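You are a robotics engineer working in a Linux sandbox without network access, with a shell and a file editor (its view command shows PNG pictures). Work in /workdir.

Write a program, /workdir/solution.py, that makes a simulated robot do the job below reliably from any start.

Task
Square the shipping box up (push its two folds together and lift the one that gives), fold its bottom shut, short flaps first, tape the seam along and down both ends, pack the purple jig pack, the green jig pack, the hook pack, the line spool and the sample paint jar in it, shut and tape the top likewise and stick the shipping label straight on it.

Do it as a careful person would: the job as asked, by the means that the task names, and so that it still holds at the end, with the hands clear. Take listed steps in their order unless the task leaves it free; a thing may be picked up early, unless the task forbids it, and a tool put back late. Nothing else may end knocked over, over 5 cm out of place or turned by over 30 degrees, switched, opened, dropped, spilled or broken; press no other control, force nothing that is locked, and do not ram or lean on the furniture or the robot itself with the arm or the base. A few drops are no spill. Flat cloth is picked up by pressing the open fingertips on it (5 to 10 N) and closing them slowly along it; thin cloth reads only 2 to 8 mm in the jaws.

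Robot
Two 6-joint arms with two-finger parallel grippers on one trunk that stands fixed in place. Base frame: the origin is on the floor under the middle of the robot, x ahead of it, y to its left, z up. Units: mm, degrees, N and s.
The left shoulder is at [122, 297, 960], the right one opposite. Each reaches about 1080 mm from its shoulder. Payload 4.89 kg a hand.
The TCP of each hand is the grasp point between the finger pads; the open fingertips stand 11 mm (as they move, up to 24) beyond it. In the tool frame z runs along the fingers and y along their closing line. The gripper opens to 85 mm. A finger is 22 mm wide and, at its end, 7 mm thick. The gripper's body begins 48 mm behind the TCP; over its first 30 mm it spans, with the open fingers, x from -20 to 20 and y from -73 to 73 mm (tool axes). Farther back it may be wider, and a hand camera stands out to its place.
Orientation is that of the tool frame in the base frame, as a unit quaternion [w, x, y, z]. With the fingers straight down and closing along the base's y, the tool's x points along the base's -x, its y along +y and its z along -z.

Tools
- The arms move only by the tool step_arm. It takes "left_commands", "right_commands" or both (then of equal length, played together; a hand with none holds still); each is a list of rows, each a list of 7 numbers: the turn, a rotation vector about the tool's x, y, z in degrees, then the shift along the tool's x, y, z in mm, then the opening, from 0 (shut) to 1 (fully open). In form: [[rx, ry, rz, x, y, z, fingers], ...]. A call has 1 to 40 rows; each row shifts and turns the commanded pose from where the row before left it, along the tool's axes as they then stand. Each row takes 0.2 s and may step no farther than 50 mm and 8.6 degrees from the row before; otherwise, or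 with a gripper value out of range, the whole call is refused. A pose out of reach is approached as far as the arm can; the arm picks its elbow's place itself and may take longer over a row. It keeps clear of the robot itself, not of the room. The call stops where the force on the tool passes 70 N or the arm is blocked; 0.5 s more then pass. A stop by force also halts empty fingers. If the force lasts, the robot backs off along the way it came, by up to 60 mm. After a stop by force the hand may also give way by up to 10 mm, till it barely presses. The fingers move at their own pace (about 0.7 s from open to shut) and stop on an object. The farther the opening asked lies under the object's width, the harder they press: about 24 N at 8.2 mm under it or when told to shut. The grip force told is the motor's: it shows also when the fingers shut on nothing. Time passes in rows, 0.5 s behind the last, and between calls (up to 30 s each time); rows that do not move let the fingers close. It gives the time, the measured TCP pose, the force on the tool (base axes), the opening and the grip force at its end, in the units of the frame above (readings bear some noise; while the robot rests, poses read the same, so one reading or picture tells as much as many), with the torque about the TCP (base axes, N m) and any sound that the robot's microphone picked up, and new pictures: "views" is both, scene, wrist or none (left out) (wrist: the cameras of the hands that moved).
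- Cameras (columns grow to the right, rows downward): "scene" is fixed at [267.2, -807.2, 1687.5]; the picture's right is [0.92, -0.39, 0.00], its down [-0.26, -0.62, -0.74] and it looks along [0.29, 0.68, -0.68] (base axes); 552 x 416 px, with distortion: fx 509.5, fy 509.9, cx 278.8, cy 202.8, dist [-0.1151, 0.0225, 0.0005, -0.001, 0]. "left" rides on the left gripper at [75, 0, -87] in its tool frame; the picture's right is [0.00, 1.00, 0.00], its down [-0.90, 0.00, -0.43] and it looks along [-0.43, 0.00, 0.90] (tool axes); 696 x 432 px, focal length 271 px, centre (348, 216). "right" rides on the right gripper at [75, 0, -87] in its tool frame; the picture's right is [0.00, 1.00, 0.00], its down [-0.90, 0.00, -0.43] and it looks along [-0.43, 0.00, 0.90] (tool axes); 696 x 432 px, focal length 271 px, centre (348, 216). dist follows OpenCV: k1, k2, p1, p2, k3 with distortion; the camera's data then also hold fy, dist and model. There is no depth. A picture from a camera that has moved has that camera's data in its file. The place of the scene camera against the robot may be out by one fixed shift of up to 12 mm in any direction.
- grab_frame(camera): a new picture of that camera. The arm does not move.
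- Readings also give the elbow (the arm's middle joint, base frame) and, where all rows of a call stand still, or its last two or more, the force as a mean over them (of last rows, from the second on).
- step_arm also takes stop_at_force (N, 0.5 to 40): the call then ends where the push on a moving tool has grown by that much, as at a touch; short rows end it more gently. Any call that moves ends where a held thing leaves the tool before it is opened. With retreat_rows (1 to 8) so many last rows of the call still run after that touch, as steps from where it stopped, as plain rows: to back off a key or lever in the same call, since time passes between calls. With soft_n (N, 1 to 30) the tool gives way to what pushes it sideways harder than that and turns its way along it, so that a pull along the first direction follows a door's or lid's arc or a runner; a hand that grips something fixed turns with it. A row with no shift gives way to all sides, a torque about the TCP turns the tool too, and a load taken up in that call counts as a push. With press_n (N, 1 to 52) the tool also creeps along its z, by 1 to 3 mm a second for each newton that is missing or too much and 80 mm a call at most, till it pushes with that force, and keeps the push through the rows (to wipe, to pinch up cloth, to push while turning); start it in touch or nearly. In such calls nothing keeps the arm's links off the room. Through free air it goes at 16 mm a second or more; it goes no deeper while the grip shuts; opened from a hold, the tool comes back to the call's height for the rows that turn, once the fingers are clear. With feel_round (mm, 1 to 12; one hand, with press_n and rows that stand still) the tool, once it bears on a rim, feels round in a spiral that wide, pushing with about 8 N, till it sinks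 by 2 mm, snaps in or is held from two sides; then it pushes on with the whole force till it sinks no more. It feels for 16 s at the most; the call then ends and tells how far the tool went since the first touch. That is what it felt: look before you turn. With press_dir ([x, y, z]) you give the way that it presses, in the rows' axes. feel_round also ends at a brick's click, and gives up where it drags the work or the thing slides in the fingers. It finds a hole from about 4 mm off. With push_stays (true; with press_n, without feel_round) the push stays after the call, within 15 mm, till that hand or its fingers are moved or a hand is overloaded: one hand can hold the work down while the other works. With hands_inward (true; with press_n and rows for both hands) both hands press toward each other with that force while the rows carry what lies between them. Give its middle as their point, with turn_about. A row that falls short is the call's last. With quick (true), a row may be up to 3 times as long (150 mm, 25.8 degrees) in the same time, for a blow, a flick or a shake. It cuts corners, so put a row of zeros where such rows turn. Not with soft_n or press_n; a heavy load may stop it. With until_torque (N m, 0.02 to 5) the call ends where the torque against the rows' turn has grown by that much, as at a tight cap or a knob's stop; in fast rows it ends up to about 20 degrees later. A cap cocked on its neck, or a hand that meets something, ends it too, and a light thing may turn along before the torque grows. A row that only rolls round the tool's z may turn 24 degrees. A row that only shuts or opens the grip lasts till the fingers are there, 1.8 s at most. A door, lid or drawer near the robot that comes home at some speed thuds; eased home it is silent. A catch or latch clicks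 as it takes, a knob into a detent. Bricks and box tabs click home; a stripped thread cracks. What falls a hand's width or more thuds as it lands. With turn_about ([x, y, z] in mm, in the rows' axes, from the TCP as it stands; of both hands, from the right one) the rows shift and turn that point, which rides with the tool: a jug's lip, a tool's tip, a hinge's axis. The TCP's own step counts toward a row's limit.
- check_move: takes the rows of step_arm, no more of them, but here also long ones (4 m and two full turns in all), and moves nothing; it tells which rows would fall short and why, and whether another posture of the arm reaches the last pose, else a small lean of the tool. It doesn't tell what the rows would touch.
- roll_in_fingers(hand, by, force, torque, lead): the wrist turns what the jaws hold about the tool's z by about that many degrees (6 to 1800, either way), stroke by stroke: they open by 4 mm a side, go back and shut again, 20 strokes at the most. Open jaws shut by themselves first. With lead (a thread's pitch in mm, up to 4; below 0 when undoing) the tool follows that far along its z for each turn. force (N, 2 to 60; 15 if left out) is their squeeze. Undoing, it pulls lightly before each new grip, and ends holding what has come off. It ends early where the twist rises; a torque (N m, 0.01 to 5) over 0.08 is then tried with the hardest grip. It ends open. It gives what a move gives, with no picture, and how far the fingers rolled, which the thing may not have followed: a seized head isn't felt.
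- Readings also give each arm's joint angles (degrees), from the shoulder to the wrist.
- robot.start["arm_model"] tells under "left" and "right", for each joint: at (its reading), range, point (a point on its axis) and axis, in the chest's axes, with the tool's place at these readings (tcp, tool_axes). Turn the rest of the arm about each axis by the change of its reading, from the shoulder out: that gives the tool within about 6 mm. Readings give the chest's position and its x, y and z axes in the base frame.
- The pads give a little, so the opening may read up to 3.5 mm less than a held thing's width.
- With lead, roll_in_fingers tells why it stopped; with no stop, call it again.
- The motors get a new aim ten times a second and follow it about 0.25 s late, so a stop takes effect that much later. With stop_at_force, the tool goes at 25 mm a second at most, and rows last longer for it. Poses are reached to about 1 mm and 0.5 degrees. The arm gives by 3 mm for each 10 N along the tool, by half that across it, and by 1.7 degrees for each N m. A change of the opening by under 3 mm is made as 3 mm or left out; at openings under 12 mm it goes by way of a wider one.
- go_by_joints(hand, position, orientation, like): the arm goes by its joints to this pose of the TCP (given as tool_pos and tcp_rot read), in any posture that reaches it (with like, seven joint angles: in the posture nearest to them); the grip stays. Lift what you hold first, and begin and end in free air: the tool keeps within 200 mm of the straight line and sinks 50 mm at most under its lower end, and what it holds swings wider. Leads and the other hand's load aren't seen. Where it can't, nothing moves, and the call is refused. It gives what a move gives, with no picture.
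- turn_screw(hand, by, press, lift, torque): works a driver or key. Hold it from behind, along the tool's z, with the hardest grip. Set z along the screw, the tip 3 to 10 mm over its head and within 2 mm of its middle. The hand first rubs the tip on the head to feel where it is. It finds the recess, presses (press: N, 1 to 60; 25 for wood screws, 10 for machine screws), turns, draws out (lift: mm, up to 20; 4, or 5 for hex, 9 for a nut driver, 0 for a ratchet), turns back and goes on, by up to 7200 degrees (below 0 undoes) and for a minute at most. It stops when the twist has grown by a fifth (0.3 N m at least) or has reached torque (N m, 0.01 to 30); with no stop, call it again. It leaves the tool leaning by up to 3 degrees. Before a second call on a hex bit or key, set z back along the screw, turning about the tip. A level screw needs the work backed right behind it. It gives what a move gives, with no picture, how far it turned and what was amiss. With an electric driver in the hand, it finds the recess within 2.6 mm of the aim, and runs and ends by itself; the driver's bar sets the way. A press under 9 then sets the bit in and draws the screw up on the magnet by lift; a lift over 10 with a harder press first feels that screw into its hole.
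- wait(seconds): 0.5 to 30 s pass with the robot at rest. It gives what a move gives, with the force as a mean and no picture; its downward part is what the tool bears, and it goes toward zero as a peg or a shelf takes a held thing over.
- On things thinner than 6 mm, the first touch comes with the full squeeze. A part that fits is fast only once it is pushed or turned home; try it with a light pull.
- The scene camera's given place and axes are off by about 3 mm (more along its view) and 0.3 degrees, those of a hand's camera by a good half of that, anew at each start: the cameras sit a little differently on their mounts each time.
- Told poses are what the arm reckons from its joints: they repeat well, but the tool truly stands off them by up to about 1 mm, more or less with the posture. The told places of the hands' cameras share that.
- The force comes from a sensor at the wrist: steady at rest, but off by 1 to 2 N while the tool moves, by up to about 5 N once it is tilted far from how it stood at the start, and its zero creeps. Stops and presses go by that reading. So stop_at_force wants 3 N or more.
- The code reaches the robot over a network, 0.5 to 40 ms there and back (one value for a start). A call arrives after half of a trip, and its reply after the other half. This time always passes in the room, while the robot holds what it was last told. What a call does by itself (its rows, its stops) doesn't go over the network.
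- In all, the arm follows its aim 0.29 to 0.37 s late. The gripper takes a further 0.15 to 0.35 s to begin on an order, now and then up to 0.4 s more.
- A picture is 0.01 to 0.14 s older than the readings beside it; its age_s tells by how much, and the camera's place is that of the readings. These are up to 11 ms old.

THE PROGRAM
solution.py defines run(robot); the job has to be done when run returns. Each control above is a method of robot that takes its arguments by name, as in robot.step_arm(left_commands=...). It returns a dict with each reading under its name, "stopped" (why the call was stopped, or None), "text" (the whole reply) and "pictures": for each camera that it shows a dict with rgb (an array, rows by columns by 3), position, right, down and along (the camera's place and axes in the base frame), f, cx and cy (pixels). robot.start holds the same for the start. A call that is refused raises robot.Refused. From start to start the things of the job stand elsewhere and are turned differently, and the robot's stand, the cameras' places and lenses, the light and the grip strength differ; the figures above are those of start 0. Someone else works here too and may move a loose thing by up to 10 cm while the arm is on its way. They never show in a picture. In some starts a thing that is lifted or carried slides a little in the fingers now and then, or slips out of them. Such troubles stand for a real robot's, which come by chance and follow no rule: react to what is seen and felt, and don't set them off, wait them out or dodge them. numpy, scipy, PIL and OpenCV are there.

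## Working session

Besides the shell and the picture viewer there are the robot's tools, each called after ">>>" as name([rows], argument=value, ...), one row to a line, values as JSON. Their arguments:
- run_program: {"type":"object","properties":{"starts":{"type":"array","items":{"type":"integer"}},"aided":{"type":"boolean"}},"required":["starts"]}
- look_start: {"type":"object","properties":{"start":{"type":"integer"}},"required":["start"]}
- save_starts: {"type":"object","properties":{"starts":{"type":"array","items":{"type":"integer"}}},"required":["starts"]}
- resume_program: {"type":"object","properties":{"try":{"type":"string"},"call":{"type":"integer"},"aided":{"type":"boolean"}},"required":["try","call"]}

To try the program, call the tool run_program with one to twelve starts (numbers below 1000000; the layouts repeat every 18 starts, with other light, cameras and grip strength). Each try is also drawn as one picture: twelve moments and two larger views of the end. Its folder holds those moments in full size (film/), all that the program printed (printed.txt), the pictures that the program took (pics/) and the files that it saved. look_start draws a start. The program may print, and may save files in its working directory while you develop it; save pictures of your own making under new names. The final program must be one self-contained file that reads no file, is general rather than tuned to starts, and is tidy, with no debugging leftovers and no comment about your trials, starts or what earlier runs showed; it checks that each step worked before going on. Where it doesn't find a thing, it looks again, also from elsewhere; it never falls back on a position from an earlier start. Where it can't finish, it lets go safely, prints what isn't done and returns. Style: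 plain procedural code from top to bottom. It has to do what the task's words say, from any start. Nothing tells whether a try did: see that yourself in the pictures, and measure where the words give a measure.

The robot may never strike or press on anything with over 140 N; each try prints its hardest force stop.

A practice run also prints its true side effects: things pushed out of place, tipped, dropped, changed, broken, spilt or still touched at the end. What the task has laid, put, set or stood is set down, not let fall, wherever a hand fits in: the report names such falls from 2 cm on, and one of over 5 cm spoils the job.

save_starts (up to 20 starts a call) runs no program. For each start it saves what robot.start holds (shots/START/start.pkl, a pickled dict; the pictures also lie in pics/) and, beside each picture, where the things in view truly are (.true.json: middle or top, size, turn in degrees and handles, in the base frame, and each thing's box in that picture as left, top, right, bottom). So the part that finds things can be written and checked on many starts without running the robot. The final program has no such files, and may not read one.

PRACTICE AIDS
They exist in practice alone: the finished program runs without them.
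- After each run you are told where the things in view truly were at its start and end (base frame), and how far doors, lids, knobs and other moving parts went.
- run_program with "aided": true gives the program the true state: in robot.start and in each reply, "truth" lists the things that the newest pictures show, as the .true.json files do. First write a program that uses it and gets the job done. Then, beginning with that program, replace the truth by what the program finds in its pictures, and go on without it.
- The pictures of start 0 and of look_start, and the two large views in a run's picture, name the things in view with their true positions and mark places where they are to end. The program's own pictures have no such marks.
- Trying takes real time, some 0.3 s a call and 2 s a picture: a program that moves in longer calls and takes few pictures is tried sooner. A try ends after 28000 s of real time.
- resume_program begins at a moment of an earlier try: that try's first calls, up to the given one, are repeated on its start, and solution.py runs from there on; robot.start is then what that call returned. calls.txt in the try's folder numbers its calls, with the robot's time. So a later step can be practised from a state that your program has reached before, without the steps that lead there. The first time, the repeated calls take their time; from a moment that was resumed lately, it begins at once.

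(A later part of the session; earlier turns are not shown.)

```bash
        travel(left=[raised('left', TABLE + height + 60), (known['box'][0] + (*offset, height + 150), DOWN)])
        view = look('left')
        score, box = match(view, box_shape(height), known['box'], 110, 24, 9)
        SEEN('shipping box inside', score, box, view, box_shape(height))  #D
        if score > 0.45:
            known['box'] = box
            return shifted(box, height * Z), view
    raise Trouble('the box is not to be seen')
''')
s=s.replace('''

def block(''','''VIEWPOINTS = {'left': [(720, 480, 1060), (720, 340, 1060), (760, 640, 1040), (640, 520, 1060)],
              'right': [(740, -190, 1060), (760, -340, 1040), (720, -90, 1060), (620, -230, 1060)]}


def block(''',1)
open('/workdir/dev/s2.py','w').write(s)
EOF
cat > dev/s3.py <<'EOF'


# ---------------------------------------------------------------- squaring the box
# `fold` is the frame on the table at the middle of the left fold: x away from the robot, y to the left.

FLAT_BOX = [(block(270, 412, 2, (0, 0, 11)), ('card',))]
LYING = on_table(765, 295)  # the left fold of the opened tube
STANDING = on_table(768, 177, -90)  # the middle of the tube that was stood up


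def left_tip(fold, y, z=1.5, lean=0):
    return within(fold, touching(vec(0, y, z), rot(X, -lean) @ DOWN, (0, -7, SHUT_TIP)))


def right_tip(fold, y, z=1.5, lean=0):
    return within(fold, touching(vec(0, y, z), rot(X, lean) @ DOWN, (0, 7, SHUT_TIP)))


def under_wall(fold, angle, radius=170, lower=0, lean=40):
    """The right fingertips under the right wall, which stands at `angle`."""
    return right_tip(fold, -240 - radius * cos(angle) - 2 * sin(angle), 3 + radius * sin(angle) - lower, lean)


def short_flap(hand, angle, back=0):
    """The grip from the front on a short bottom flap of the lying tube, whose short walls stand at `angle`."""
    up = vec(0, -cos(angle), sin(angle))
    foot, tilt = (6, 30) if hand == 'left' else (6 - 2 * HALF_LENGTH, 0)
    z = cos(tilt) * X - sin(tilt) * up
    return within(LYING, (vec(-107, foot - 2, 3) + 90 * up - back * z, frame(z, -up)))


def spot_flat_box(view, guess=on_table(800, 180), span=160):
    score, flat = match(view, FLAT_BOX, guess, span, 25, 12)
    SEEN('flat', score, flat, view, FLAT_BOX)  #D
    return flat if score > 0.3 else None


def hover_over_folds():
    """Bring a hand over each fold of the flat box, till both see it where it was expected."""
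    flat = find('left', 'flat box', spot_flat_box)
    fingers(left=0, right=0)
    for _ in range(4):
        fold = shifted(flat, flat[1] @ (210 * Y))
        travel(left=left_tip(fold, 15, 130), right=right_tip(fold, -435, 130))
        seen = [pose for pose in (spot_flat_box(look(hand), flat, 120) for hand in HANDS) if pose]
        if not seen or not close_to(seen[0], seen[-1], 15, 3):
            break
        before, flat = flat, blend(seen[0], seen[-1], 0.5)
        if close_to(before, flat, 12, 3):
            return shifted(flat, flat[1] @ (210 * Y))
    raise Trouble('the flat box was lost from sight')


def take_short_flap(hand):
    fingers(**{hand: 0.45})
    before = short_flap(hand, 40, 70)
    travel(**{hand: [shifted(before, 70 * Z), before]})
    go(hand, short_flap(hand, 40), step=15)
    pinch(hand, 'short flap')


def open_tube():
    """Squeeze the two folds, lift the right one, and end with the right hand on the right flap."""
    fold = hover_over_folds()
    move(left=left_tip(fold, 15, 24), right=right_tip(fold, -435, 24), step=25)
    if move(left=left_tip(fold, 15, 4), right=right_tip(fold, -435, 4), step=5, stop_at_force=8):
        raise Trouble('a fingertip came down on something')
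    move(left=[left_tip(fold, 15), left_tip(fold, 3)], right=[right_tip(fold, -435), right_tip(fold, -423)], step=6)
    move(left=left_tip(fold, -14), right=right_tip(fold, -410), step=2)
    tb('squeezed')  #D
    if (force('left') - force('right')) @ fold[1][:, 1] < 20:
        raise Trouble('the folds were not between the hands')
    go('right', right_tip(fold, -410, 19.5), step=3)
    move(left=left_tip(fold, 0), right=right_tip(fold, -418, 35), step=3)
    tb('lifted')  #D
    shares = steps(0, 1, 16)
    move(left=[left_tip(blend(fold, LYING, s), 0, 1.5 + 7 * s, 36 * s) for s in shares],
         right=[under_wall(blend(fold, LYING, s), 14 + 36 * s, 180 - 10 * s, 12 - 12 * s, 40 * s) for s in shares])
    go('right', [under_wall(LYING, a) for a in steps(50, 83, 11)])
    tb('open')  #D
    go('right', [under_wall(LYING, a) for a in steps(83, 40, 9)])
    go('left', [left_tip(LYING, 15, 30, 36), left_tip(LYING, 20, 170, 20)])
    take_short_flap('left')
    go('right', [under_wall(LYING, 36, 250), shifted(under_wall(LYING, 36, 250), vec(-210, -30, 20))])
    take_short_flap('right')
    tb('gripped', 'left')  #D
    grip(left=0.4)
    go('left', [short_flap('left', 40, 60), short_flap('left', 90, 70)])


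def stand_tube_up():
    """Bend the tube past square by its right flap, take the left one too, and stand it bottom up."""
    go('right', [short_flap('right', a) for a in steps(40, 133, 19)])
    bot['robot'].wait(seconds=15)
    go('right', [short_flap('right', a) for a in steps(133, 90, 9)])
    fingers(left=0.45)
    go('left', short_flap('left', 90), step=15)
    pinch('left', 'short flap')
    tb('both')  #D
    middle = shifted(LYING, vec(0, -118, 93))
    held = {hand: relative(middle, aim(hand)) for hand in HANDS}
    poses = [at_height(blend(middle, (STANDING[0], rot(Y, 90)), s),
                       TABLE + 136 * sin(90 * s) + 93 * cos(90 * s) + min(12, 60 * s)) for s in steps(0, 1, 18)]
    move(**{hand: [within(pose, held[hand]) for pose in poses] for hand in HANDS})
    move(**{hand: shifted(aim(hand), -12 * Z) for hand in HANDS}, step=4)
    tb('down')  #D
    grip(left=0.4, right=0.4)
    move(**{hand: shifted(aim(hand), 75 * Z) for hand in HANDS}, step=20)
    known['box'] = STANDING
    tb('stands', 'left')  #D


def square_box():
    park('right')
    persist(open_tube, HANDS)
    stand_tube_up()


# ---------------------------------------------------------------- shutting four flaps
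# `top` is the frame in the middle of the face to be shut: x along the seam, y across it.

def on_flap(outward, angle, radius, along=0, clear=2):
    """A point over the outer face of the flap on the side `outward`, folded by `angle`."""
    hinge = outward * HALF_LENGTH - 6 * Z if outward[0] else outward * HALF_WIDTH - 2 * Z
    up, out = cos(angle) * Z - sin(angle) * outward, cos(angle) * outward + sin(angle) * Z
    return hinge + radius * up + clear * out + along * (Y if outward[0] else X)


def on_far_flap(top, angle, clear=2):
    axes = rot(Y, -15 * max(0, 1 - angle / 60)) @ rot(Z, 90) @ DOWN
    return within(top, touching(on_flap(X, angle, 74, 30, clear), axes, (0, -42.5 - 3 * sin(angle), OPEN_TIP)))


def crease_short_flaps(top):
    """Fold the short flaps of the empty box well past flat. They stay nearly shut, and keep it square."""
    def fingertip(outward, angle, radius=62, clear=2):
        axes = rot(np.cross(Z, outward), 20 * max(0, 1 - angle / 130)) @ rot(Z, 90) @ DOWN
        return within(top, touching(on_flap(outward, angle, radius, 0, clear), axes, (0, 7 * outward[0], SHUT_TIP)))

    def both(angles, **where):
        move(left=[fingertip(-X, a, **where) for a in angles], right=[fingertip(X, a, **where) for a in angles], step=25)

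    fingers(left=0, right=0)
    both([0], radius=125, clear=22)
    both([0], clear=17)
    tb('folding')  #D
    both([0, *steps(0, 130, 18)])
    bot['robot'].wait(seconds=8)
    both(steps(130, 60, 8))
    move(left=shifted(aim('left'), vec(0, 60, 100)), right=shifted(aim('right'), vec(0, -250, 100)))
    tb('creased', 'left')  #D


def bring_to_workplace(height):
    """Draw the open box over the table by a long flap, unless it is in place. Gives the frame where its flaps fold."""
    flap = vec(0, HALF_WIDTH, height - 16), DOWN
    for _ in range(3):
        find_box(height)
        if close_to(known['box'], WORKPLACE, 12, 4):
            return shifted(known['box'], (height - 88) * Z)
        fingers(left=0.5)
        travel(left=within(known['box'], shifted(flap, 65 * Z)))
        go('left', within(known['box'], flap), step=20)
        pinch('left', 'long flap')
        tb('taken')  #D
        go('left', [within(blend(known['box'], WORKPLACE, s), shifted(flap, Z)) for s in steps(0, 1, 15)])
        grip(left=0.3)
        known['box'] = WORKPLACE
    raise Trouble('the box does not stay at the workplace')


def hold_short_flaps(top):
    """Press both creased short flaps flat, with a finger of the left hand on each."""
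    fingers(left=1)
    travel(left=[shifted(on_far_flap(top, 93), 130 * Z), shifted(on_far_flap(top, 93), 35 * Z)])
    go('left', on_far_flap(top, 93), step=10)
    tb('held', 'left')  #D


def fold_short_flaps(top):
    """Fold both short flaps at once; the left hand's open fingers end up holding both."""
    def near(angle, clear=2):
        point = on_flap(-X, angle, 62 - 10 * sin(angle) ** 4, -25, clear + 11 * abs(sin(angle - 45)))
        return within(top, touching(point, rot(Y, -45) @ DOWN, (0, 0, SHUT_TIP)))

    fingers(left=1, right=0)
    travel(left=shifted(on_far_flap(top, 0, 18), 55 * Z), right=shifted(near(0, 60), top[1] @ vec(0, -200, 60)))
    move(left=on_far_flap(top, 0, 18), right=[near(0, 40), near(0, 18)])
    tb('pre')  #D
    angles = [0, *steps(0, 92, 18)]
    move(left=[on_far_flap(top, min(a, 25 + a / 2)) for a in angles], right=[near(a) for a in angles], step=10)
    tb('mid', 'left')  #D
    go('left', [on_far_flap(top, a) for a in steps(71, 93, 5)])
    tb('short', 'left')  #D
    nudge('right', top[1] @ vec(-130, -30, 50))


def fold_long_flaps(top):
    """Fold both long flaps; the left hand ends up holding them flat, a finger on each."""
    def right_flap(angle, along=-118):
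        return within(top, (on_flap(-Y, angle, 74, along, 0), rot(X, -angle) @ frame(vec(1, 0, 0.15), -Z)))

    def left_flap(angle, clear=2):
        spot = 11 * sin(angle), 22.5 + 3 * sin(angle), HALF_OPEN_TIP
        return within(top, touching(on_flap(Y, angle, 66, -50, clear), rot(Y, -10) @ DOWN, spot))

    fingers(right=0.5)
    travel(right=[shifted(right_flap(0, -200), top[1] @ vec(0, -130, 40)), right_flap(0, -185)])
    go('right', right_flap(0), step=15)
    pinch('right', 'long flap')
    tb('gripA')  #D
    go('right', [right_flap(a) for a in steps(0, 75, 15)])
    tb('A', 'left')  #D
    nudge('left', 115 * Z)
    free = force('left')
    fingers(left=0.53)
    go('left', [shifted(left_flap(0, 20), 50 * Z), left_flap(0, 20)])
    go('left', [left_flap(a) for a in (0, *steps(0, 73, 15))], step=10)
    tb('B', 'left')  #D
    grip(right=0.1)
    go('right', right_flap(75, -200), step=15)
    go('left', [left_flap(a) for a in steps(73, 90, 4)] + [left_flap(90, -3)])
    press('left', -Z, 20, free, 2.7)
    tb('flat', 'left')  #D
    if tool('left')[0][2] > left_flap(90, 8)[0][2]:
        raise Trouble('the long flaps do not lie flat')
    nudge('right', top[1] @ vec(0, -170, 70))


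def shut_bottom():
    crease_short_flaps(shifted(STANDING, HALF_SHUT_HEIGHT * Z))
    top = persist(lambda: bring_to_workplace(TUBE_HEIGHT), ['left'])
    hold_short_flaps(top)
    fold_long_flaps(top)


def shut_top():
    top = persist(lambda: bring_to_workplace(HALF_SHUT_HEIGHT), ['left'])
    fold_short_flaps(top)
    fold_long_flaps(top)
EOF
cat > dev/s4.py <<'EOF'


# ---------------------------------------------------------------- taping
# The frame of the lying gun is on the table under the roll's axle: x toward the nose, z up.

GUN = [(block(120, 22, 30, (-132, -25, 14)), ('red',)), (drum(74, 0, (0, 0, 54)), ('red',)),
       (drum(108, 48, (0, 0, 5)), ('red', 'tape'))]
GUN_GRIP = vec(-94, -25, 26), frame(vec(1, 0, -1), X)
ROLLER = vec(103.5, -60.5, 29)


def spot_gun(view):
    matches = [match(view, GUN, on_table(*point[:2]), 48, 180, 8) for point in blobs(view, 'red', TABLE + 54)]
    score, gun = max(matches, key=lambda found: found[0], default=(0, None))
    SEEN('red tape gun', score, gun, view, GUN)  #D
    return gun if score > 0.36 else None


def gun_grip(gun):
    """The grip on the lying gun's handle, turned a little where the wrist would be at its end."""
    grips = [turned(within(gun, GUN_GRIP), skew) for skew in (0, -3, 3, -6, 6, -9, -12)]
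    return next((pose for pose in grips if abs(wrist_roll('right', pose)) < 172), grips[0])


def take_gun():
    gun = find('right', 'tape gun', spot_gun)
    fingers(right=0.6)
    for _ in range(4):
        over = shifted(gun_grip(gun), 100 * Z)
        travel(right=[at_height(over, 990), over] if not close_to(aim('right'), over, 130, 30) else over)
        before, gun = gun, spot_gun(look('right'))
        if gun is None:
            break
        if close_to(before, gun, 12, 4):
            pose = gun_grip(gun)
            travel(right=shifted(pose, 45 * Z))
            if go('right', pose, step=5, stop_at_force=10):
                raise Trouble('a finger came down on the tape gun')
            pinch('right', 'tape gun', 18, 30)
            known.setdefault('gun', gun)
            HUB('taken')  #D
            nudge('right', 60 * Z, step=15)
            return
    raise Trouble('the tape gun was lost from sight')


def put_gun_back():
    """Lay the gun where it lay, picking it up again if it has slipped."""
    if 'right' not in bot['holding']:
        if close_to(find('right', 'tape gun', spot_gun), known['gun'], 25, 15):
            return
        take_gun()
    pose = gun_grip(known['gun'])
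    travel(right=[shifted(pose, vec(-60, -30, 230)), shifted(pose, 40 * Z)], step=30)
    HUB('back')  #D
    go('right', shifted(pose, 12 * Z), step=10)
    go('right', shifted(pose, -2 * Z), step=3)
    grip(right=0.6)
    nudge('right', 100 * Z)
    gun = spot_gun(look('right'))
    if gun is None or not close_to(gun, known['gun'], 35, 20):
        raise Trouble('the tape gun does not lie in its place')


def roll_tape(top):
    """Roll one strip up the far end, along the seam and down the near end, and cut it."""
    def roller(x, z, pitch, y=0):
        axes = rot(X, 90) @ rot(Z, -pitch)
        return within(top, within((vec(x, y, z) - axes @ ROLLER, axes), GUN_GRIP))

    def lay(stretch, way, stiffness, rips, depth=0):
        """Roll along a stretch, again and harder till the tape is heard to run. Gives how deep the roller was set."""
        count = 0
        for newtons in (8, 10, 12):
            go('right', shifted(stretch[0], depth * way), step=5)
            depth += press('right', way, newtons, free, stiffness)
            go('right', [shifted(pose, depth * way) for pose in stretch[1:]], step=6)
            count += heard('rip')
            LOG(f'rips {count} {(top[1].T @ (force("right") - free)).round()}\n')  #D
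            if count >= rips:
                return depth
            go('right', [shifted(pose, -12 * way) for pose in stretch[::-1]], step=10)
        raise Trouble('the tape did not take')

    end, tail, along = 124, 62, top[1][:, 0]
    beside = roller(110, 60, 60, -220)
    unwound = [at_height(aim('right'), 1000)] if wrist_roll('right', aim('right')) > 0 else []
    travel(right=[*unwound, beside, roller(end + 24, 40, 70), roller(end + 24, -tail, 78)], step=25)
    HUB('far')  #D
    free = force('right')
    heard('rip')
    far = end + 5 - lay([roller(end + 5, -tail, 78), roller(end + 5, -12, 78)], -along, 0.7, 2)
    go('right', [roller(far + 5, 0, 78), roller(far + 3, 12, 78), roller(far - 8, 8, 78)], step=5)
    depth = lay([roller(far - 22, 6, 78), roller(70, 6, 78)], -Z, 2.0, 1)
    brace_box(top)
    lay([roller(70, 6, 78), roller(0, 5, 62), roller(3 - end, 3, 48)], -Z, 2.0, 5, depth)
    go('right', [roller(-end - 9, 2, 42), roller(-end - 18, -9, 32)], step=4)
    near = -end - 6 + lay([roller(-end - 6, -12, 30), roller(-end - 6, 4 - tail, 30)], along, 1.0, 2)
    go('right', [roller(near - 2, 4 - tail, 45), roller(near - 8, 4 - tail, 58)], turn=3)
    LOG(f'cut {bot["heard"]}\n')  #D
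    go('right', roller(-end - 45, 4 - tail, 55), step=10)
    go('right', [roller(-end - 45, 40, 50), roller(-60, 80, 45, -220)], step=25)
    tb('taped', 'left')  #D
    if not heard('snap'):
        raise Trouble('the tape was not cut')


def brace_box(top):
    """Move the left hand off the seam, to press on the box's left edge."""
    brace = within(top, touching(vec(-20, 84, 0), rot(X, -30) @ rot(Z, -90) @ DOWN, (11, 0, HALF_OPEN_TIP)))
    if close_to(aim('left'), brace, 20, 10):
        return
    nudge('left', 45 * Z)
    go('left', [shifted(aim('left'), top[1] @ (110 * Y)), shifted(brace, 35 * Z), shifted(brace, 8 * Z)])
    free = force('left')
    go('left', shifted(brace, -7 * Z), step=4)
    press('left', -Z, 20, free, 2.4)
    tb('brace')  #D


def tape_seam(height):
    """Tape the flaps that the left hand holds shut, and put the gun back."""
    def one_strip():
        take_gun()
        view = look('left')
        score, box = match(view, box_shape(height), known['box'], 18, 6, 3)
        SEEN('shipping box inside', score, box, view, box_shape(height))  #D
        if score > 0.4:
            known['box'] = box
        try:
            roll_tape(shifted(known['box'], height * Z))
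        except Trouble:
            if 'right' in bot['holding']:
                go('right', raised('right', TABLE + height + 260), step=15)
                persist(put_gun_back, ['right'])
            raise

    known.pop('gun', None)
    persist(one_strip, ['right'], 4)
    nudge('left', 60 * Z)
    persist(put_gun_back, ['right'], 4)
    park('right')
    top, view = find_box(height)
    seam = np.int32(project(view, top[0] + np.outer(np.arange(-110, 111, 5), top[1][:, 0])).round())
    LOG(f"tape share {view['tape'][seam[:, 1], seam[:, 0]].mean():.2f}\n")  #D
    if view['tape'][seam[:, 1], seam[:, 0]].mean() < 0.0:
        raise Trouble('no tape lies along the seam')


# ---------------------------------------------------------------- turning the box over

def quarter_turn(box, goal, below, ahead):
    """Tip the box away from the robot between both hands; `below` and `ahead` are its reaches from its walls' middle."""
    def hands(angle, off, lift=0):
        point, axes = blend(box, goal, angle / 90)
        middle = point + (below * cos(angle) + ahead * sin(angle) + lift) * Z, axes @ rot(Y, angle + 15)
        return {hand: within(middle, touching(side * (HALF_WIDTH + 2 + off) * Y,
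                                              frame(vec(cos(35), -side * sin(35), 0), side * Y), (-11, 0, 18)))
                for hand, side in zip(HANDS, (1, -1))}

    def both(poses, **options):
        move(**{hand: [pose[hand] for pose in poses] for hand in HANDS}, **options)

    fingers(left=0.7, right=0.7)
    travel(**hands(0, 30, 50))
    both([hands(0, 12)])
    both([hands(0, -5)], step=3)
    tb('squeeze')  #D
    if (force('left') - force('right')) @ box[1][:, 1] < 8:
        raise Trouble('the box was not between the hands')
    both([hands(a, -5, 10 * min(1, a / 10)) for a in steps(0, 90, 18)])
    tb('turned')  #D
    both([hands(90, -5, -1)], step=3)
    both([hands(90, 8)], step=3)
    both([hands(90, 30, 10)])


def turn_over():
    travel(left=shifted(aim('left'), 170 * Y))
    quarter_turn(known['box'], WORKPLACE, 137, 124)
    quarter_turn(WORKPLACE, WORKPLACE, 124, 47)
    tb('over', 'left')  #D
    known['box'] = WORKPLACE
    move(**{hand: shifted(aim(hand), 190 * Z) for hand in HANDS})
    park('right')
EOF
cat > dev/s5.py <<'EOF'


# ---------------------------------------------------------------- packing

GOODS = {  # the hand on its side of the table, its colour and its shape
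    'purple jig pack': ('left', 'purple', [(block(95, 50, 28), ('purple', 'white'))]),
    'green jig pack': ('left', 'green', [(block(95, 50, 28), ('green', 'white'))]),
    'hook pack': ('right', 'yellow', [(block(70, 42, 24), ('yellow', 'white'))]),
    'line spool': ('right', 'blue', [(drum(54, 24), ('blue', 'white'))]),
    'sample paint jar': ('left', 'red', [(drum(48, 55), ('red', 'white')), (drum(48, 14, (0, 0, 41)), ('red',))]),
}
STACKS, CORNERS = [(33, -18), (-33, -18)], [(33, 52), (-33, 52)]  # where the TCP can go in the box
HAND_SPOTS = np.array([(0, 70, -60), (0, -70, -60), (95, 15, -90), (95, -15, -90), (-60, 0, -90), (0, 45, 0), (0, -45, 0)])


def resting(shape, axes):
    """A shape turned onto another of its sides."""
    body = shape[0][0] @ axes.T
    foot = vec(*body.mean(axis=0)[:2], body[:, 2].min())
    return [(corners @ axes.T - foot, colours) for corners, colours in shape]


def spot_good(view, name):
    """The pose and the size of one of the goods as it lies outside the box."""
    _, colour, shape = GOODS[name]
    sides = [np.eye(3), rot(X, 90), rot(Z, 90) @ rot(Y, 90)][:3 if len(shape[0][0]) == 8 else 2]
    best, found = 0.38, None
    for point in blobs(view, colour, TABLE + 25):
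        for number, side in enumerate(sides):
            lying = resting(shape, side)
            score, pose = match(view, lying, on_table(*point[:2]), 30, 180)
            LOG(f'{score:.2f}') if score > 0.3 else 0  #D
            if score - 0.06 * number > best and room([pose[0] + 20 * Z]) > 0:
                best, found = score - 0.06 * number, (pose, np.ptp(lying[0][0], axis=0))
                known['shape'] = lying  #D
    SEEN(name, best, found and found[0], view, known.get('shape'))  #D
    return found


def room(points):
    """How far these points keep from the box and from the label feeder."""
    tall = (known['box'], vec(125, 95, 190)), (known['label'], vec(75, 62, 80))
    return min((np.abs((points - point) @ axes) - half).max(axis=1).min() for (point, axes), half in tall)


def plan_packing(hand, thing, size, levels):
    """Choose the place in the box, the grip in the thing's frame, and the hand's pose for taking it."""
    length, width, height = size
    places = sorted(STACKS, key=levels.get) + (CORNERS if length < 75 else [])
    place = next((place for place in places if levels[place] + height < 80), None)
    if place is None:
        raise Trouble('there is no room left in the box')
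    if place in CORNERS:
        held = max(28, height - 12) * Z, DOWN @ rot(Y, -22)
    else:
        held = vec(-10 if length > 75 else 0, 0, max(24, height - 12)), DOWN

    def merit(pose):
        reach = wrist(hand, at_height(pose, 990)[0], pose[1][:, 2])[1]
        roll = abs(wrist_roll(hand, pose))
        return min(room(pose[0] + HAND_SPOTS @ pose[1].T), 25) + 3 * min(reach, 0) - 0.05 * roll - 100 * (roll > 168)

    yaws = range(0, 360, 20 if abs(length - width) < 2 else 180)
    return place, held, max((within(turned(thing, yaw), held) for yaw in yaws), key=merit)


def take_good(name, levels):
    hand = GOODS[name][0]
    thing, size = find(hand, name, lambda view: spot_good(view, name))
    for _ in range(4):
        over = shifted(plan_packing(hand, thing, size, levels)[2], 100 * Z)
        travel(**{hand: [raised(hand, 970), at_height(over, 970), over] if not close_to(aim(hand), over, 15, 90) else over})
        found = spot_good(look(hand), name)
        if found is None:
            break
        before, (thing, size) = thing, found
        place, held, take = plan_packing(hand, thing, size, levels)
        if np.linalg.norm(thing[0] - before[0]) < 12 and close_to(shifted(take, 100 * Z), over, 25, 45):
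            fingers(**{hand: (size[1] + 22) / 85})
            travel(**{hand: at_height(take, TABLE + size[2] + 32)}, step=20)
            if go(hand, take, step=5, stop_at_force=6) and tool(hand)[0][2] > take[0][2] + 6:
                raise Trouble(f'a finger came down on the {name}')
            pinch(hand, name, size[1] - 6, size[1] + 4)
            return place, held, size
    raise Trouble(f'the {name} was lost from sight')


def lay_in_box(name, levels):
    hand = GOODS[name][0]
    place, held, (_, width, height) = take_good(name, levels)
    take = aim(hand)
    point, axes = within(known['box'], (vec(*place, 0), rot(Z, 90 if place in CORNERS else -90)))
    put = point + held[0][2] * Z, axes @ held[1]
    carry = put[0][2] + HALF_SHUT_HEIGHT + 18
    travel(**{hand: [at_height(take, carry), at_height(put, carry)]}, step=30)
    go(hand, shifted(put, 75 * Z), step=20)
    go(hand, shifted(put, -2 * Z), step=4, stop_at_force=4)
    levels[place] = tool(hand)[0][2] - put[0][2] + height
    LOG(f'{name} {place} level {levels[place]:.0f} {force(hand).round()} gap {gap(hand)}\n')  #D
    if levels[place] > 84:
        travel(**{hand: [at_height(put, carry), at_height(take, carry), shifted(take, 20 * Z)]}, step=25)
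        go(hand, take, step=4, stop_at_force=4)
        raise Trouble(f'something is in the way of the {name}')
    grip(**{hand: (width + 10) / 85})
    go(hand, at_height(put, carry), step=25)


def in_box(name):
    """Whether the colour of one of the goods shows inside the open box."""
    hand, colour, _ = GOODS[name]
    fingers(**{hand: 1})
    over = within(known['box'], (vec(0, -18, HALF_SHUT_HEIGHT + 45), rot(Z, -90) @ DOWN))
    travel(**{hand: [raised(hand, over[0][2]), over]})
    inside = [np.abs(known['box'][1].T @ (point - known['box'][0])) for point in blobs(look(hand), colour, TABLE + 40)]
    return any(x < 120 and y < 90 for x, y, _ in inside)


def pack(name, levels):
    hand = GOODS[name][0]
    for _ in range(5):
        try:
            lay_in_box(name, levels)
            if in_box(name):
                return
            print(f'Trying again, as the {name} is not to be seen in the box.')
        except Trouble as trouble:
            print(f'Trying again, as {trouble}.')
            back_off(hand)
            if in_box(name):
                return
        park(*HANDS)
        find_box(HALF_SHUT_HEIGHT)
        park('left')
    raise Trouble(f'the {name} could not be put in the box')


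def pack_goods():
    persist(lambda: bring_to_workplace(HALF_SHUT_HEIGHT), ['left'])
    known['label'] = find('left', 'label', spot_label)
    levels = dict.fromkeys(STACKS + CORNERS, 8)
    for name, (hand, _, _) in GOODS.items():
        park(*(other for other in HANDS if other != hand))
        pack(name, levels)
    tb('packed', 'left')  #D


# ---------------------------------------------------------------- labelling
# A label's frame lies in its middle, with x from the barcode end to the other.

FEEDER_HEIGHT = 75


def label_shape(height):
    return [(block(130, 92, 0, (0, 0, height)), ('white',))]


def spot_label(view):
    """The frame on the table under the label on its feeder."""
    score, label = match(view, label_shape(FEEDER_HEIGHT), on_table(890, 510), 190, 50, 8)
    SEEN('shipping label', score, label, view, label_shape(FEEDER_HEIGHT))  #D
    return label if score > 0.45 else None


def label_grip(label, slope, ahead=0, up=0):
    """The left hand's pinch on the label's near end, with the fingers sloping down."""
    return within(label, touching(vec(ahead - 50, 0, up), rot(Y, slope) @ frame(X, Y), (0, 0, SHUT_TIP)))


def take_label():
    label = find('left', 'label', spot_label)
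    for _ in range(4):
        travel(left=within(label, (vec(-45, 0, FEEDER_HEIGHT + 115), rot(Y, -10) @ DOWN)))
        before, label = label, spot_label(look('left'))
        if label is None:
            break
        if close_to(before, label, 15, 4):
            label = shifted(label, FEEDER_HEIGHT * Z)
            fingers(left=0.25)
            travel(left=[label_grip(label, 20, -70, 110), label_grip(label, 20, -30)])
            if go('left', label_grip(label, 20), step=5, stop_at_force=8):
                raise Trouble('a finger ran into the label feeder')
            pinch('left', 'label', -1, 5)
            peel = [label_grip(label, 20, ahead, up) for ahead, up in ((-2, 15), (-15, 45), (-40, 110))]
            go('left', peel, step=8)
            lab('peeled')  #D
            return
    raise Trouble('the label was lost from sight')


def stick_label():
    def dab(along, z, tip=SHUT_TIP):
        return within(place, touching(vec(along, 0, z), rot(Y, -8) @ DOWN, (0, 0, tip)))

    def hold(z):
        return within(place, touching(vec(20, 0, z), rot(X, 20) @ rot(Z, 80) @ DOWN, (0, 0, SHUT_TIP)))

    top, _ = find_box(SHUT_HEIGHT)
    place = shifted(top, top[1] @ (-43 * Y))
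    persist(take_label, ['left'])
    travel(left=[label_grip(place, 20, 28, 115), label_grip(place, 20, 28, 80)], step=25)
    go('left', [label_grip(place, *way) for way in ((20, 28, 70), (22, 11, 47), (27, 3, 27), (32, 2, 16))], step=5)
    lab('laid')  #D
    fingers(right=0)
    travel(right=[shifted(hold(60), vec(0, -120, 60)), hold(40), hold(8)])
    free = force('right')
    go('right', hold(-1), step=4)
    press('right', -Z, 8, free, 2.5)
    fingers(left=0.17)
    go('left', label_grip(place, 32, 2, 19))
    go('left', [label_grip(place, 32, -30, 26), label_grip(place, 32, -100, 70)], step=6)
    lab('out')  #D
    go('right', hold(30))
    park('left')
    for opening, tip in ((0, SHUT_TIP), (0.7, 18)):
        fingers(right=opening)
        for along in (50, 17, -17, -50):
            go('right', [dab(along, 20, tip), dab(along, -3, tip)], step=8)
            LOG(f'{force("right")[2] - free[2]:.0f}')  #D
            go('right', dab(along, 20, tip))
    park('right')
    top, view = find_box(SHUT_HEIGHT)
    wanted = shifted(known['box'], top[1] @ (-43 * Y))
    score, label = match(view, label_shape(SHUT_HEIGHT), wanted, 40, 20)
    SEEN('shipping label', score, label, view, label_shape(SHUT_HEIGHT))  #D
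    if score < 0.45 or not close_to(label, wanted, 20, 5):
        raise Trouble('the label does not lie straight on the box')


# ---------------------------------------------------------------- the job

JOBS = [
    ('squaring the box', square_box),
    ('shutting the bottom', shut_bottom),
    ('taping the bottom', lambda: tape_seam(HALF_SHUT_HEIGHT)),
    ('turning the box over', turn_over),
    ('packing', pack_goods),
    ('shutting the top', shut_top),
    ('taping the top', lambda: tape_seam(SHUT_HEIGHT)),
    ('labelling', stick_label),
]


def run(robot):
    connect(robot)
    for number, (_, job) in enumerate(JOBS):
        if SKIP(number): continue  #D
        try:
            job()
        except (Trouble, robot.Refused) as trouble:
            print(f'Stopped, as {trouble}. Not done: {", ".join(name for name, _ in JOBS[number:])}.')
            tb('stopped', 'left')  #D
            return
    park(*HANDS)
    print('The box is packed, taped and labelled.')
EOF
cat > dev/dbg2.py <<'EOF'


np.set_printoptions(precision=0, suppress=True, linewidth=200)
FIRST=0
def SETUP(): pass
def SKIP(n):
    if n==FIRST: SETUP()
    if n>=FIRST: print(f'== {n} t={bot["reply"]["time_s"]} call {bot.get("calls",0)}')
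    return n<FIRST
def LOG(s): print(s,end='' if s.endswith('\n') else ' ')
def DEBUG(r):
    o=[l for l in r['text'].split('\n') if not l.startswith(('left_','right_','chest','time','heard','left joints','right joints','stops so')) and l.strip() and 'as much as was asked' not in l]
    o=[l.split('; the commanded')[0] for l in o if l not in bot.setdefault('told',set())]
    bot['told']|={l for l in o if l.startswith('hardest')}
    if 'thud' in r['text']: o.append('THUD')
    if o: print(f'  !{r["time_s"]}',' / '.join(o)[:200])
def truth(cam):
    if 'truth' not in bot['robot'].start: return {}
    return {t['name']:t for t in bot['robot'].grab_frame(camera=cam).get('truth',[])}
def tb(tag,cam=None):
    T=truth(cam) if cam else {}; o=[]
    for n,t in sorted(T.items()):
        if n=='shipping box inside': o.append(f"in{[round(v) for v in t['top']]}y{t['yaw']:.0f}")
        elif n=='shipping box': o.append(f"fw{[round(v) for v in t['centre']]}")
        elif 'flap' in n and abs(t['now'])>2.5: w=n.split(); o.append(f"{w[2][0]}{w[3][0].upper()}:{t['now']:.0f}")
        elif 'wall' in n and not any(x.startswith('th') for x in o): o.append(f"th:{180-t['now'] if 'back' in n else t['now']:.0f}")
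    F=lambda h:f"{h[0]}{force(h).round().astype(int).tolist()}o{gap(h):.0f}".replace(' ','')
    print(tag,f"t={bot['reply']['time_s']:.0f}",F('left'),F('right'),' '.join(o))
def lab(tag):
    t=truth('left').get('shipping label'); print(tag,t and (t['centre'],t['yaw'],t['tilt']),gap('left'))
def SEEN(name,score,pose,view,shape):
    if pose is None: print(f'[{name}: none {score:.2f}]'); return
    yaw=np.degrees(np.arctan2(pose[1][1,0],pose[1][0,0])); T=bot.get('truth',[]); e=''; p=pose[0]; dy=0
    if name=='flat': p=p+pose[1]@vec(0,90,0); name='shipping box'; dy=90
    if 'label' in name: dy=90
    if 'gun' in name: p=p-pose[1]@vec(39,9,0)
    ts=[t for t in T if name.endswith(t['name'])]
    if ts:
        t=min(ts,key=lambda t:np.linalg.norm(p[:2]-t.get('centre',t.get('top'))[:2])); e=f" err {(p[:2]-t.get('centre',t.get('top'))[:2]).round()} {(yaw-t['yaw']+dy+90)%180-90:.1f}"
    print(f'[{name[-10:]} {score:.2f} {p[:2].round()} {yaw:.0f}{e}]')
    im=view['rgb'][...,::-1].copy()
    for corners,_ in shape: cv2.polylines(im,[np.int32(cv2.convexHull(project(view,pose[0]+corners@pose[1].T))*16)],True,(255,255,0),1,cv2.LINE_AA,4)
    bot['n']=bot.get('n',0)+1; cv2.imwrite(f'seen_{bot["n"]:02d}_{name[-6:].replace(" ","")}.jpg',im)
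def HUB(tag):
    v=look('right'); m=v['red'].copy(); m[170:]=0; r,c=np.nonzero(m)
    if len(r): print(f'hub {tag} {c.mean():.0f},{np.percentile(r,99):.0f} n{len(r)} gap {gap("right")}')
EOF
cat > dev/mk4.sh <<'EOF'
#!/bin/bash
# dev build: mk4.sh [extra files]; final build: mk4.sh final
cd /workdir
if [ "$1" = final ]; then cat dev/s[1-5].py | grep -v '#D$' > solution.py; else cat dev/s[1-5].py dev/dbg2.py "$@" > solution.py; fi
python -m py_compile solution.py && wc -l solution.py
EOF
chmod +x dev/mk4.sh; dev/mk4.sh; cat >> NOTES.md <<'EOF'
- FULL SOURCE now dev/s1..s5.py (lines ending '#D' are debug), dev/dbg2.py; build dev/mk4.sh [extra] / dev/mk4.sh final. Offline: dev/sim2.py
EOF
```

```text
1144 solution.py
```

```bash
cd /workdir; ls; ls dev; cat dev/mk4.sh; cat dev/s1.py
```

```text
__pycache__
dev
pics
runs
shots
solution.py
start0
summ.py
aik.py
dbg.py
dbg2.py
e1.py
e10.py
e11.py
e12.py
e13.py
e14.py
e15.py
e16.py
e17.py
e18.py
e19.py
e2.py
e20.py
e21.py
e22.py
e23.py
e24.py
e25.py
e26.py
e27.py
e28.py
e29.py
e3.py
e30.py
e31.py
e32.py
e33.py
e35.py
e36.py
e4.py
e5.py
e6.py
e7.py
e8.py
e9.py
fake.py
gun.py
kin.py
layouts.pkl
lib0.py
lib1.py
main0.py
mk.sh
mk2.sh
mk3.sh
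mk4.sh
mont.py
off.py
p0.py
p_close.py
p_flip.py
p_label.py
p_pack.py
p_see.py
p_square.py
p_tape.py
pre.py
pre.sh
s1.py
s2.py
s3.py
s4.py
s5.py
sim.py
sq.py
tp.py
truths.py
vt.py
vz.py
#!/bin/bash
# dev build: mk4.sh [extra files]; final build: mk4.sh final
cd /workdir
if [ "$1" = final ]; then cat dev/s[1-5].py | grep -v '#D$' > solution.py; else cat dev/s[1-5].py dev/dbg2.py "$@" > solution.py; fi
python -m py_compile solution.py && wc -l solution.py
"""Square up a flat shipping box, tape its bottom, pack it, tape its top and label it."""
import cv2
import numpy as np
from scipy.spatial.transform import Rotation

X, Y, Z = np.eye(3)
HANDS = ('left', 'right')
TABLE = 740
HALF_LENGTH, HALF_WIDTH = 122, 92  # from the box's middle to the middle of its walls
SHUT_HEIGHT, HALF_SHUT_HEIGHT, TUBE_HEIGHT = 95, 184, 272  # with no, one and both sets of flaps standing
SHUT_TIP, HALF_OPEN_TIP, OPEN_TIP = 24, 21, 11  # how far the fingertips stand beyond the TCP

bot = {}  # the robot, its last reply, and what each hand was told and holds
known = {}  # where things were last seen


class Trouble(Exception):
    """A step did not work."""


# ---------------------------------------------------------------- geometry
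# A pose is a pair: position, and a matrix whose columns are the frame's axes.

def vec(*values):
    return np.array(values, float)


def unit(v):
    return v / np.linalg.norm(v)


def sin(degrees):
    return np.sin(np.radians(degrees))


def cos(degrees):
    return np.cos(np.radians(degrees))


def rot(axis, degrees):
    return Rotation.from_rotvec(np.radians(degrees) * unit(axis)).as_matrix()


def frame(z, x):
    z = unit(z)
    x = unit(x - z * (x @ z))
    return np.column_stack([x, np.cross(z, x), z])


def turn_between(a, b):
    return np.degrees(Rotation.from_matrix(a.T @ b).as_rotvec())


def close_to(a, b, millimetres, degrees):
    return np.linalg.norm(a[0] - b[0]) < millimetres and np.linalg.norm(turn_between(a[1], b[1])) < degrees


def blend(a, b, share):
    turn = Rotation.from_rotvec(share * np.radians(turn_between(a[1], b[1])))
    return a[0] + share * (b[0] - a[0]), a[1] @ turn.as_matrix()


def within(base, pose):
    """A pose given in the frame `base`, in the robot's frame."""
    return base[0] + base[1] @ pose[0], base[1] @ pose[1]


def relative(base, pose):
    """A pose given in the robot's frame, in the frame `base`."""
    return base[1].T @ (pose[0] - base[0]), base[1].T @ pose[1]


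def shifted(pose, by):
    return pose[0] + by, pose[1]


def turned(pose, degrees):
    return pose[0], rot(Z, degrees) @ pose[1]


def at_height(pose, z):
    return vec(*pose[0][:2], z), pose[1]


def on_table(x, y, yaw=0):
    return vec(x, y, TABLE), rot(Z, yaw)


def touching(point, axes, spot):
    """The tool pose that puts `spot` (tool frame) on `point`."""
    return point - axes @ vec(*spot), axes


def steps(first, last, count):
    return np.linspace(first, last, count + 1)[1:]


DOWN = frame(-Z, -X)
PARK = {'left': (vec(600, 500, 1080), DOWN), 'right': (vec(600, -220, 1080), DOWN)}
WORKPLACE = on_table(747, 127, -10)  # both arms reach all of the box here


# ---------------------------------------------------------------- moving the arms

def tool(hand):
    w, x, y, z = bot['reply'][hand + '_tcp_rot']
    return vec(*bot['reply'][hand + '_tool_pos']), Rotation.from_quat([x, y, z, w]).as_matrix()


def force(hand):
    return vec(*bot['reply'][hand + '_contact_force'])


def gap(hand):
    return bot['reply'][hand + '_opening']


def aim(hand):
    return bot['aim'][hand]


def connect(robot):
    bot.update(robot=robot, reply=robot.start, heard='', holding={})
    bot['aim'] = {hand: tool(hand) for hand in HANDS}
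    bot['opening'] = {hand: min(1.0, gap(hand) / 85) for hand in HANDS}


def heard(sound):
    """How often a sound was heard since the last such question."""
    count, bot['heard'] = bot['heard'].count(sound), ''
    return count


def rows_along(start, poses, opening):
    rows = []
    for pose in poses:
        rows.append([*turn_between(start[1], pose[1]).tolist(),
                     *(start[1].T @ (pose[0] - start[0])).tolist(), float(opening)])
        start = pose
    return rows


def subdivide(routes, step, turn):
    """Cut the hands' routes into rows, so that they reach their waypoints together."""
    legs = max(len(route) for route in routes.values())
    paths = {hand: [aim(hand)] for hand in routes}
    for leg in range(legs):
        ends = {hand: (paths[hand][-1], route[min(leg, len(route) - 1)]) for hand, route in routes.items()}
        count = max(max(np.linalg.norm(b[0] - a[0]) / step, np.linalg.norm(turn_between(a[1], b[1])) / turn)
                    for a, b in ends.values())
        for hand, (a, b) in ends.items():
            paths[hand] += [blend(a, b, share) for share in steps(0, 1, max(1, int(np.ceil(count))))]
    return {hand: path[1:] for hand, path in paths.items()}


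def check_loads(why):
    for hand, (what, width) in list(bot['holding'].items()):
        if gap(hand) < width - 6 or ('left the tool' in why and f'({hand} hand)' in why):
            del bot['holding'][hand]
            raise Trouble(f'the {what} slipped out of the {hand} hand')


def move(left=None, right=None, step=40, turn=7, **options):
    """Move one hand or both through a pose or a list of poses. True if a touch ended it."""
    routes = {hand: route if isinstance(route, list) else [route]
              for hand, route in zip(HANDS, (left, right)) if route is not None}
    paths = subdivide(routes, step, turn)
    while paths:
        wanted = dict(bot['aim'])
        commands = {hand + '_commands': rows_along(aim(hand), path[:40], bot['opening'][hand])
                    for hand, path in paths.items()}
        reply = bot['reply'] = bot['robot'].step_arm(**commands, **options)
        bot['heard'] += ''.join(line for line in reply['text'].split('\n') if line.startswith('heard'))
        DEBUG(reply)  #D
        why = reply['stopped'] or ''
        for hand, path in paths.items():
            bot['aim'][hand] = path[:40][-1]
            miss = np.linalg.norm(tool(hand)[0] - aim(hand)[0])
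            if miss > 6 + 0.7 * np.linalg.norm(force(hand)):
                why = why or f'the {hand} hand fell short by {miss:.0f} mm'
        if why:
            bot['aim'] = {hand: tool(hand) for hand in HANDS}
        check_loads(why)
        if not why:
            paths = {hand: path[40:] for hand, path in paths.items() if path[40:]}
        elif 'as much as was asked' in why:
            return True
        elif 'left the tool' in why:  # fingers that only leaned on something have come off it
            row = int(why.split('row ')[1].split()[0])
            rest = {hand: paths[hand][row - 1:] if hand in paths else [wanted[hand]] for hand in HANDS}
            paths = subdivide(rest, step, turn)
        else:
            raise Trouble(why)
    return False


def go(hand, route, **options):
    return move(**{hand: route}, **options)


def nudge(hand, by, **options):
    return go(hand, shifted(aim(hand), by), **options)


def wrist(hand, point, z):
    """For a tool at `point` along `z`: the axis of the last joint but one, and the arm's reserve of reach."""
    side = 1 if hand == 'right' else -1
    middle = point - 242 * z - vec(60, -420 * side, 960)
    heading = np.degrees(np.arctan2(middle[1], middle[0]) - np.arcsin(side * 134 / np.hypot(*middle[:2])))
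    axis = unit(np.cross(z, vec(-sin(heading), cos(heading), 0)))
    return axis, 828 - np.linalg.norm(middle - 100 * axis)


def wrist_roll(hand, pose):
    """The angle of the arm's last joint at a pose; the joint ends at 175 degrees either way."""
    x, y, z = pose[1].T
    axis, _ = wrist(hand, pose[0], z)
    return np.degrees(np.arctan2(y @ axis, -x @ axis))


def travel(step=40, **routes):
    """Move through free air, rolling each wrist the way round that its joint allows."""
    dense = {}
    for hand, route in routes.items():
        route = [aim(hand)] + (route if isinstance(route, list) else [route])
        dense[hand] = []
        for a, b in zip(route, route[1:]):
            rolls = wrist_roll(hand, a), wrist_roll(hand, b)
            count = max(np.linalg.norm(b[0] - a[0]) / step, abs(rolls[1] - rolls[0]) / 6,
                        np.linalg.norm(turn_between(a[1], b[1])) / 6)
            for share in steps(0, 1, max(1, int(np.ceil(count)))):
                point, z = a[0] + share * (b[0] - a[0]), unit((1 - share) * a[1][:, 2] + share * b[1][:, 2])
                axis, roll = wrist(hand, point, z)[0], rolls[0] + share * (rolls[1] - rolls[0])
                dense[hand].append((point, frame(z, -cos(roll) * axis - sin(roll) * np.cross(z, axis))))
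    move(**dense, step=45, turn=8.5)


def raised(hand, z):
    """The hand's pose, straight up at the height `z` if it is lower."""
    return at_height(aim(hand), max(z, aim(hand)[0][2]))


def park(*hands):
    travel(**{hand: [raised(hand, 980), PARK[hand]] for hand in hands})


def press(hand, way, newtons, free, stiffness):
    """Push along `way` till the force has grown from `free` by `newtons`. Gives how far the hand was moved."""
    total, shift = 0, 0
    for _ in range(8):
        missing = newtons + (force(hand) - free) @ way
        LOG(f'{newtons - missing:.1f}@{total:.1f}')  #D
        if -0.3 * newtons < missing < 0.15 * newtons:
            return total
        if missing * shift < 0:
            stiffness *= 1.7
        shift = np.clip(missing / stiffness, -6, 6)
        nudge(hand, shift * way, step=4)
        total += shift
    if newtons + (force(hand) - free) @ way > 0.4 * newtons:
        raise Trouble(f'the {hand} hand found nothing to press on')
    return total


def fingers(**openings):
    """Set the openings that the next move takes along."""
    for hand, opening in openings.items():
        bot['opening'][hand] = min(1, opening)
        bot['holding'].pop(hand, None)


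def grip(**openings):
    """Open or shut the fingers where the hands stand."""
    fingers(**openings)
    move(**{hand: aim(hand) for hand in openings})


def pinch(hand, what, least=2, most=8):
    """Shut the fingers, and check by their gap that they hold the thing."""
    grip(**{hand: 0})
    if not least <= gap(hand) <= most:
        raise Trouble(f'the {hand} hand missed the {what}')
    bot['holding'][hand] = what, gap(hand)


def back_off(*hands):
    """Let go, and draw the hands back along their fingers."""
    grip(**{hand: (gap(hand) + 15) / 85 for hand in hands})
    move(**{hand: shifted(aim(hand), -70 * aim(hand)[1][:, 2]) for hand in hands if aim(hand)[0][2] < 1050}
         or {hands[0]: aim(hands[0])}, step=20)


def persist(step, hands, tries=3):
    """Do a step; where it fails, draw these hands back and do it again."""
    for _ in range(tries - 1):
        try:
            return step()
        except Trouble as trouble:
            print(f'Trying again, as {trouble}.')
            back_off(*hands)
    return step()
```

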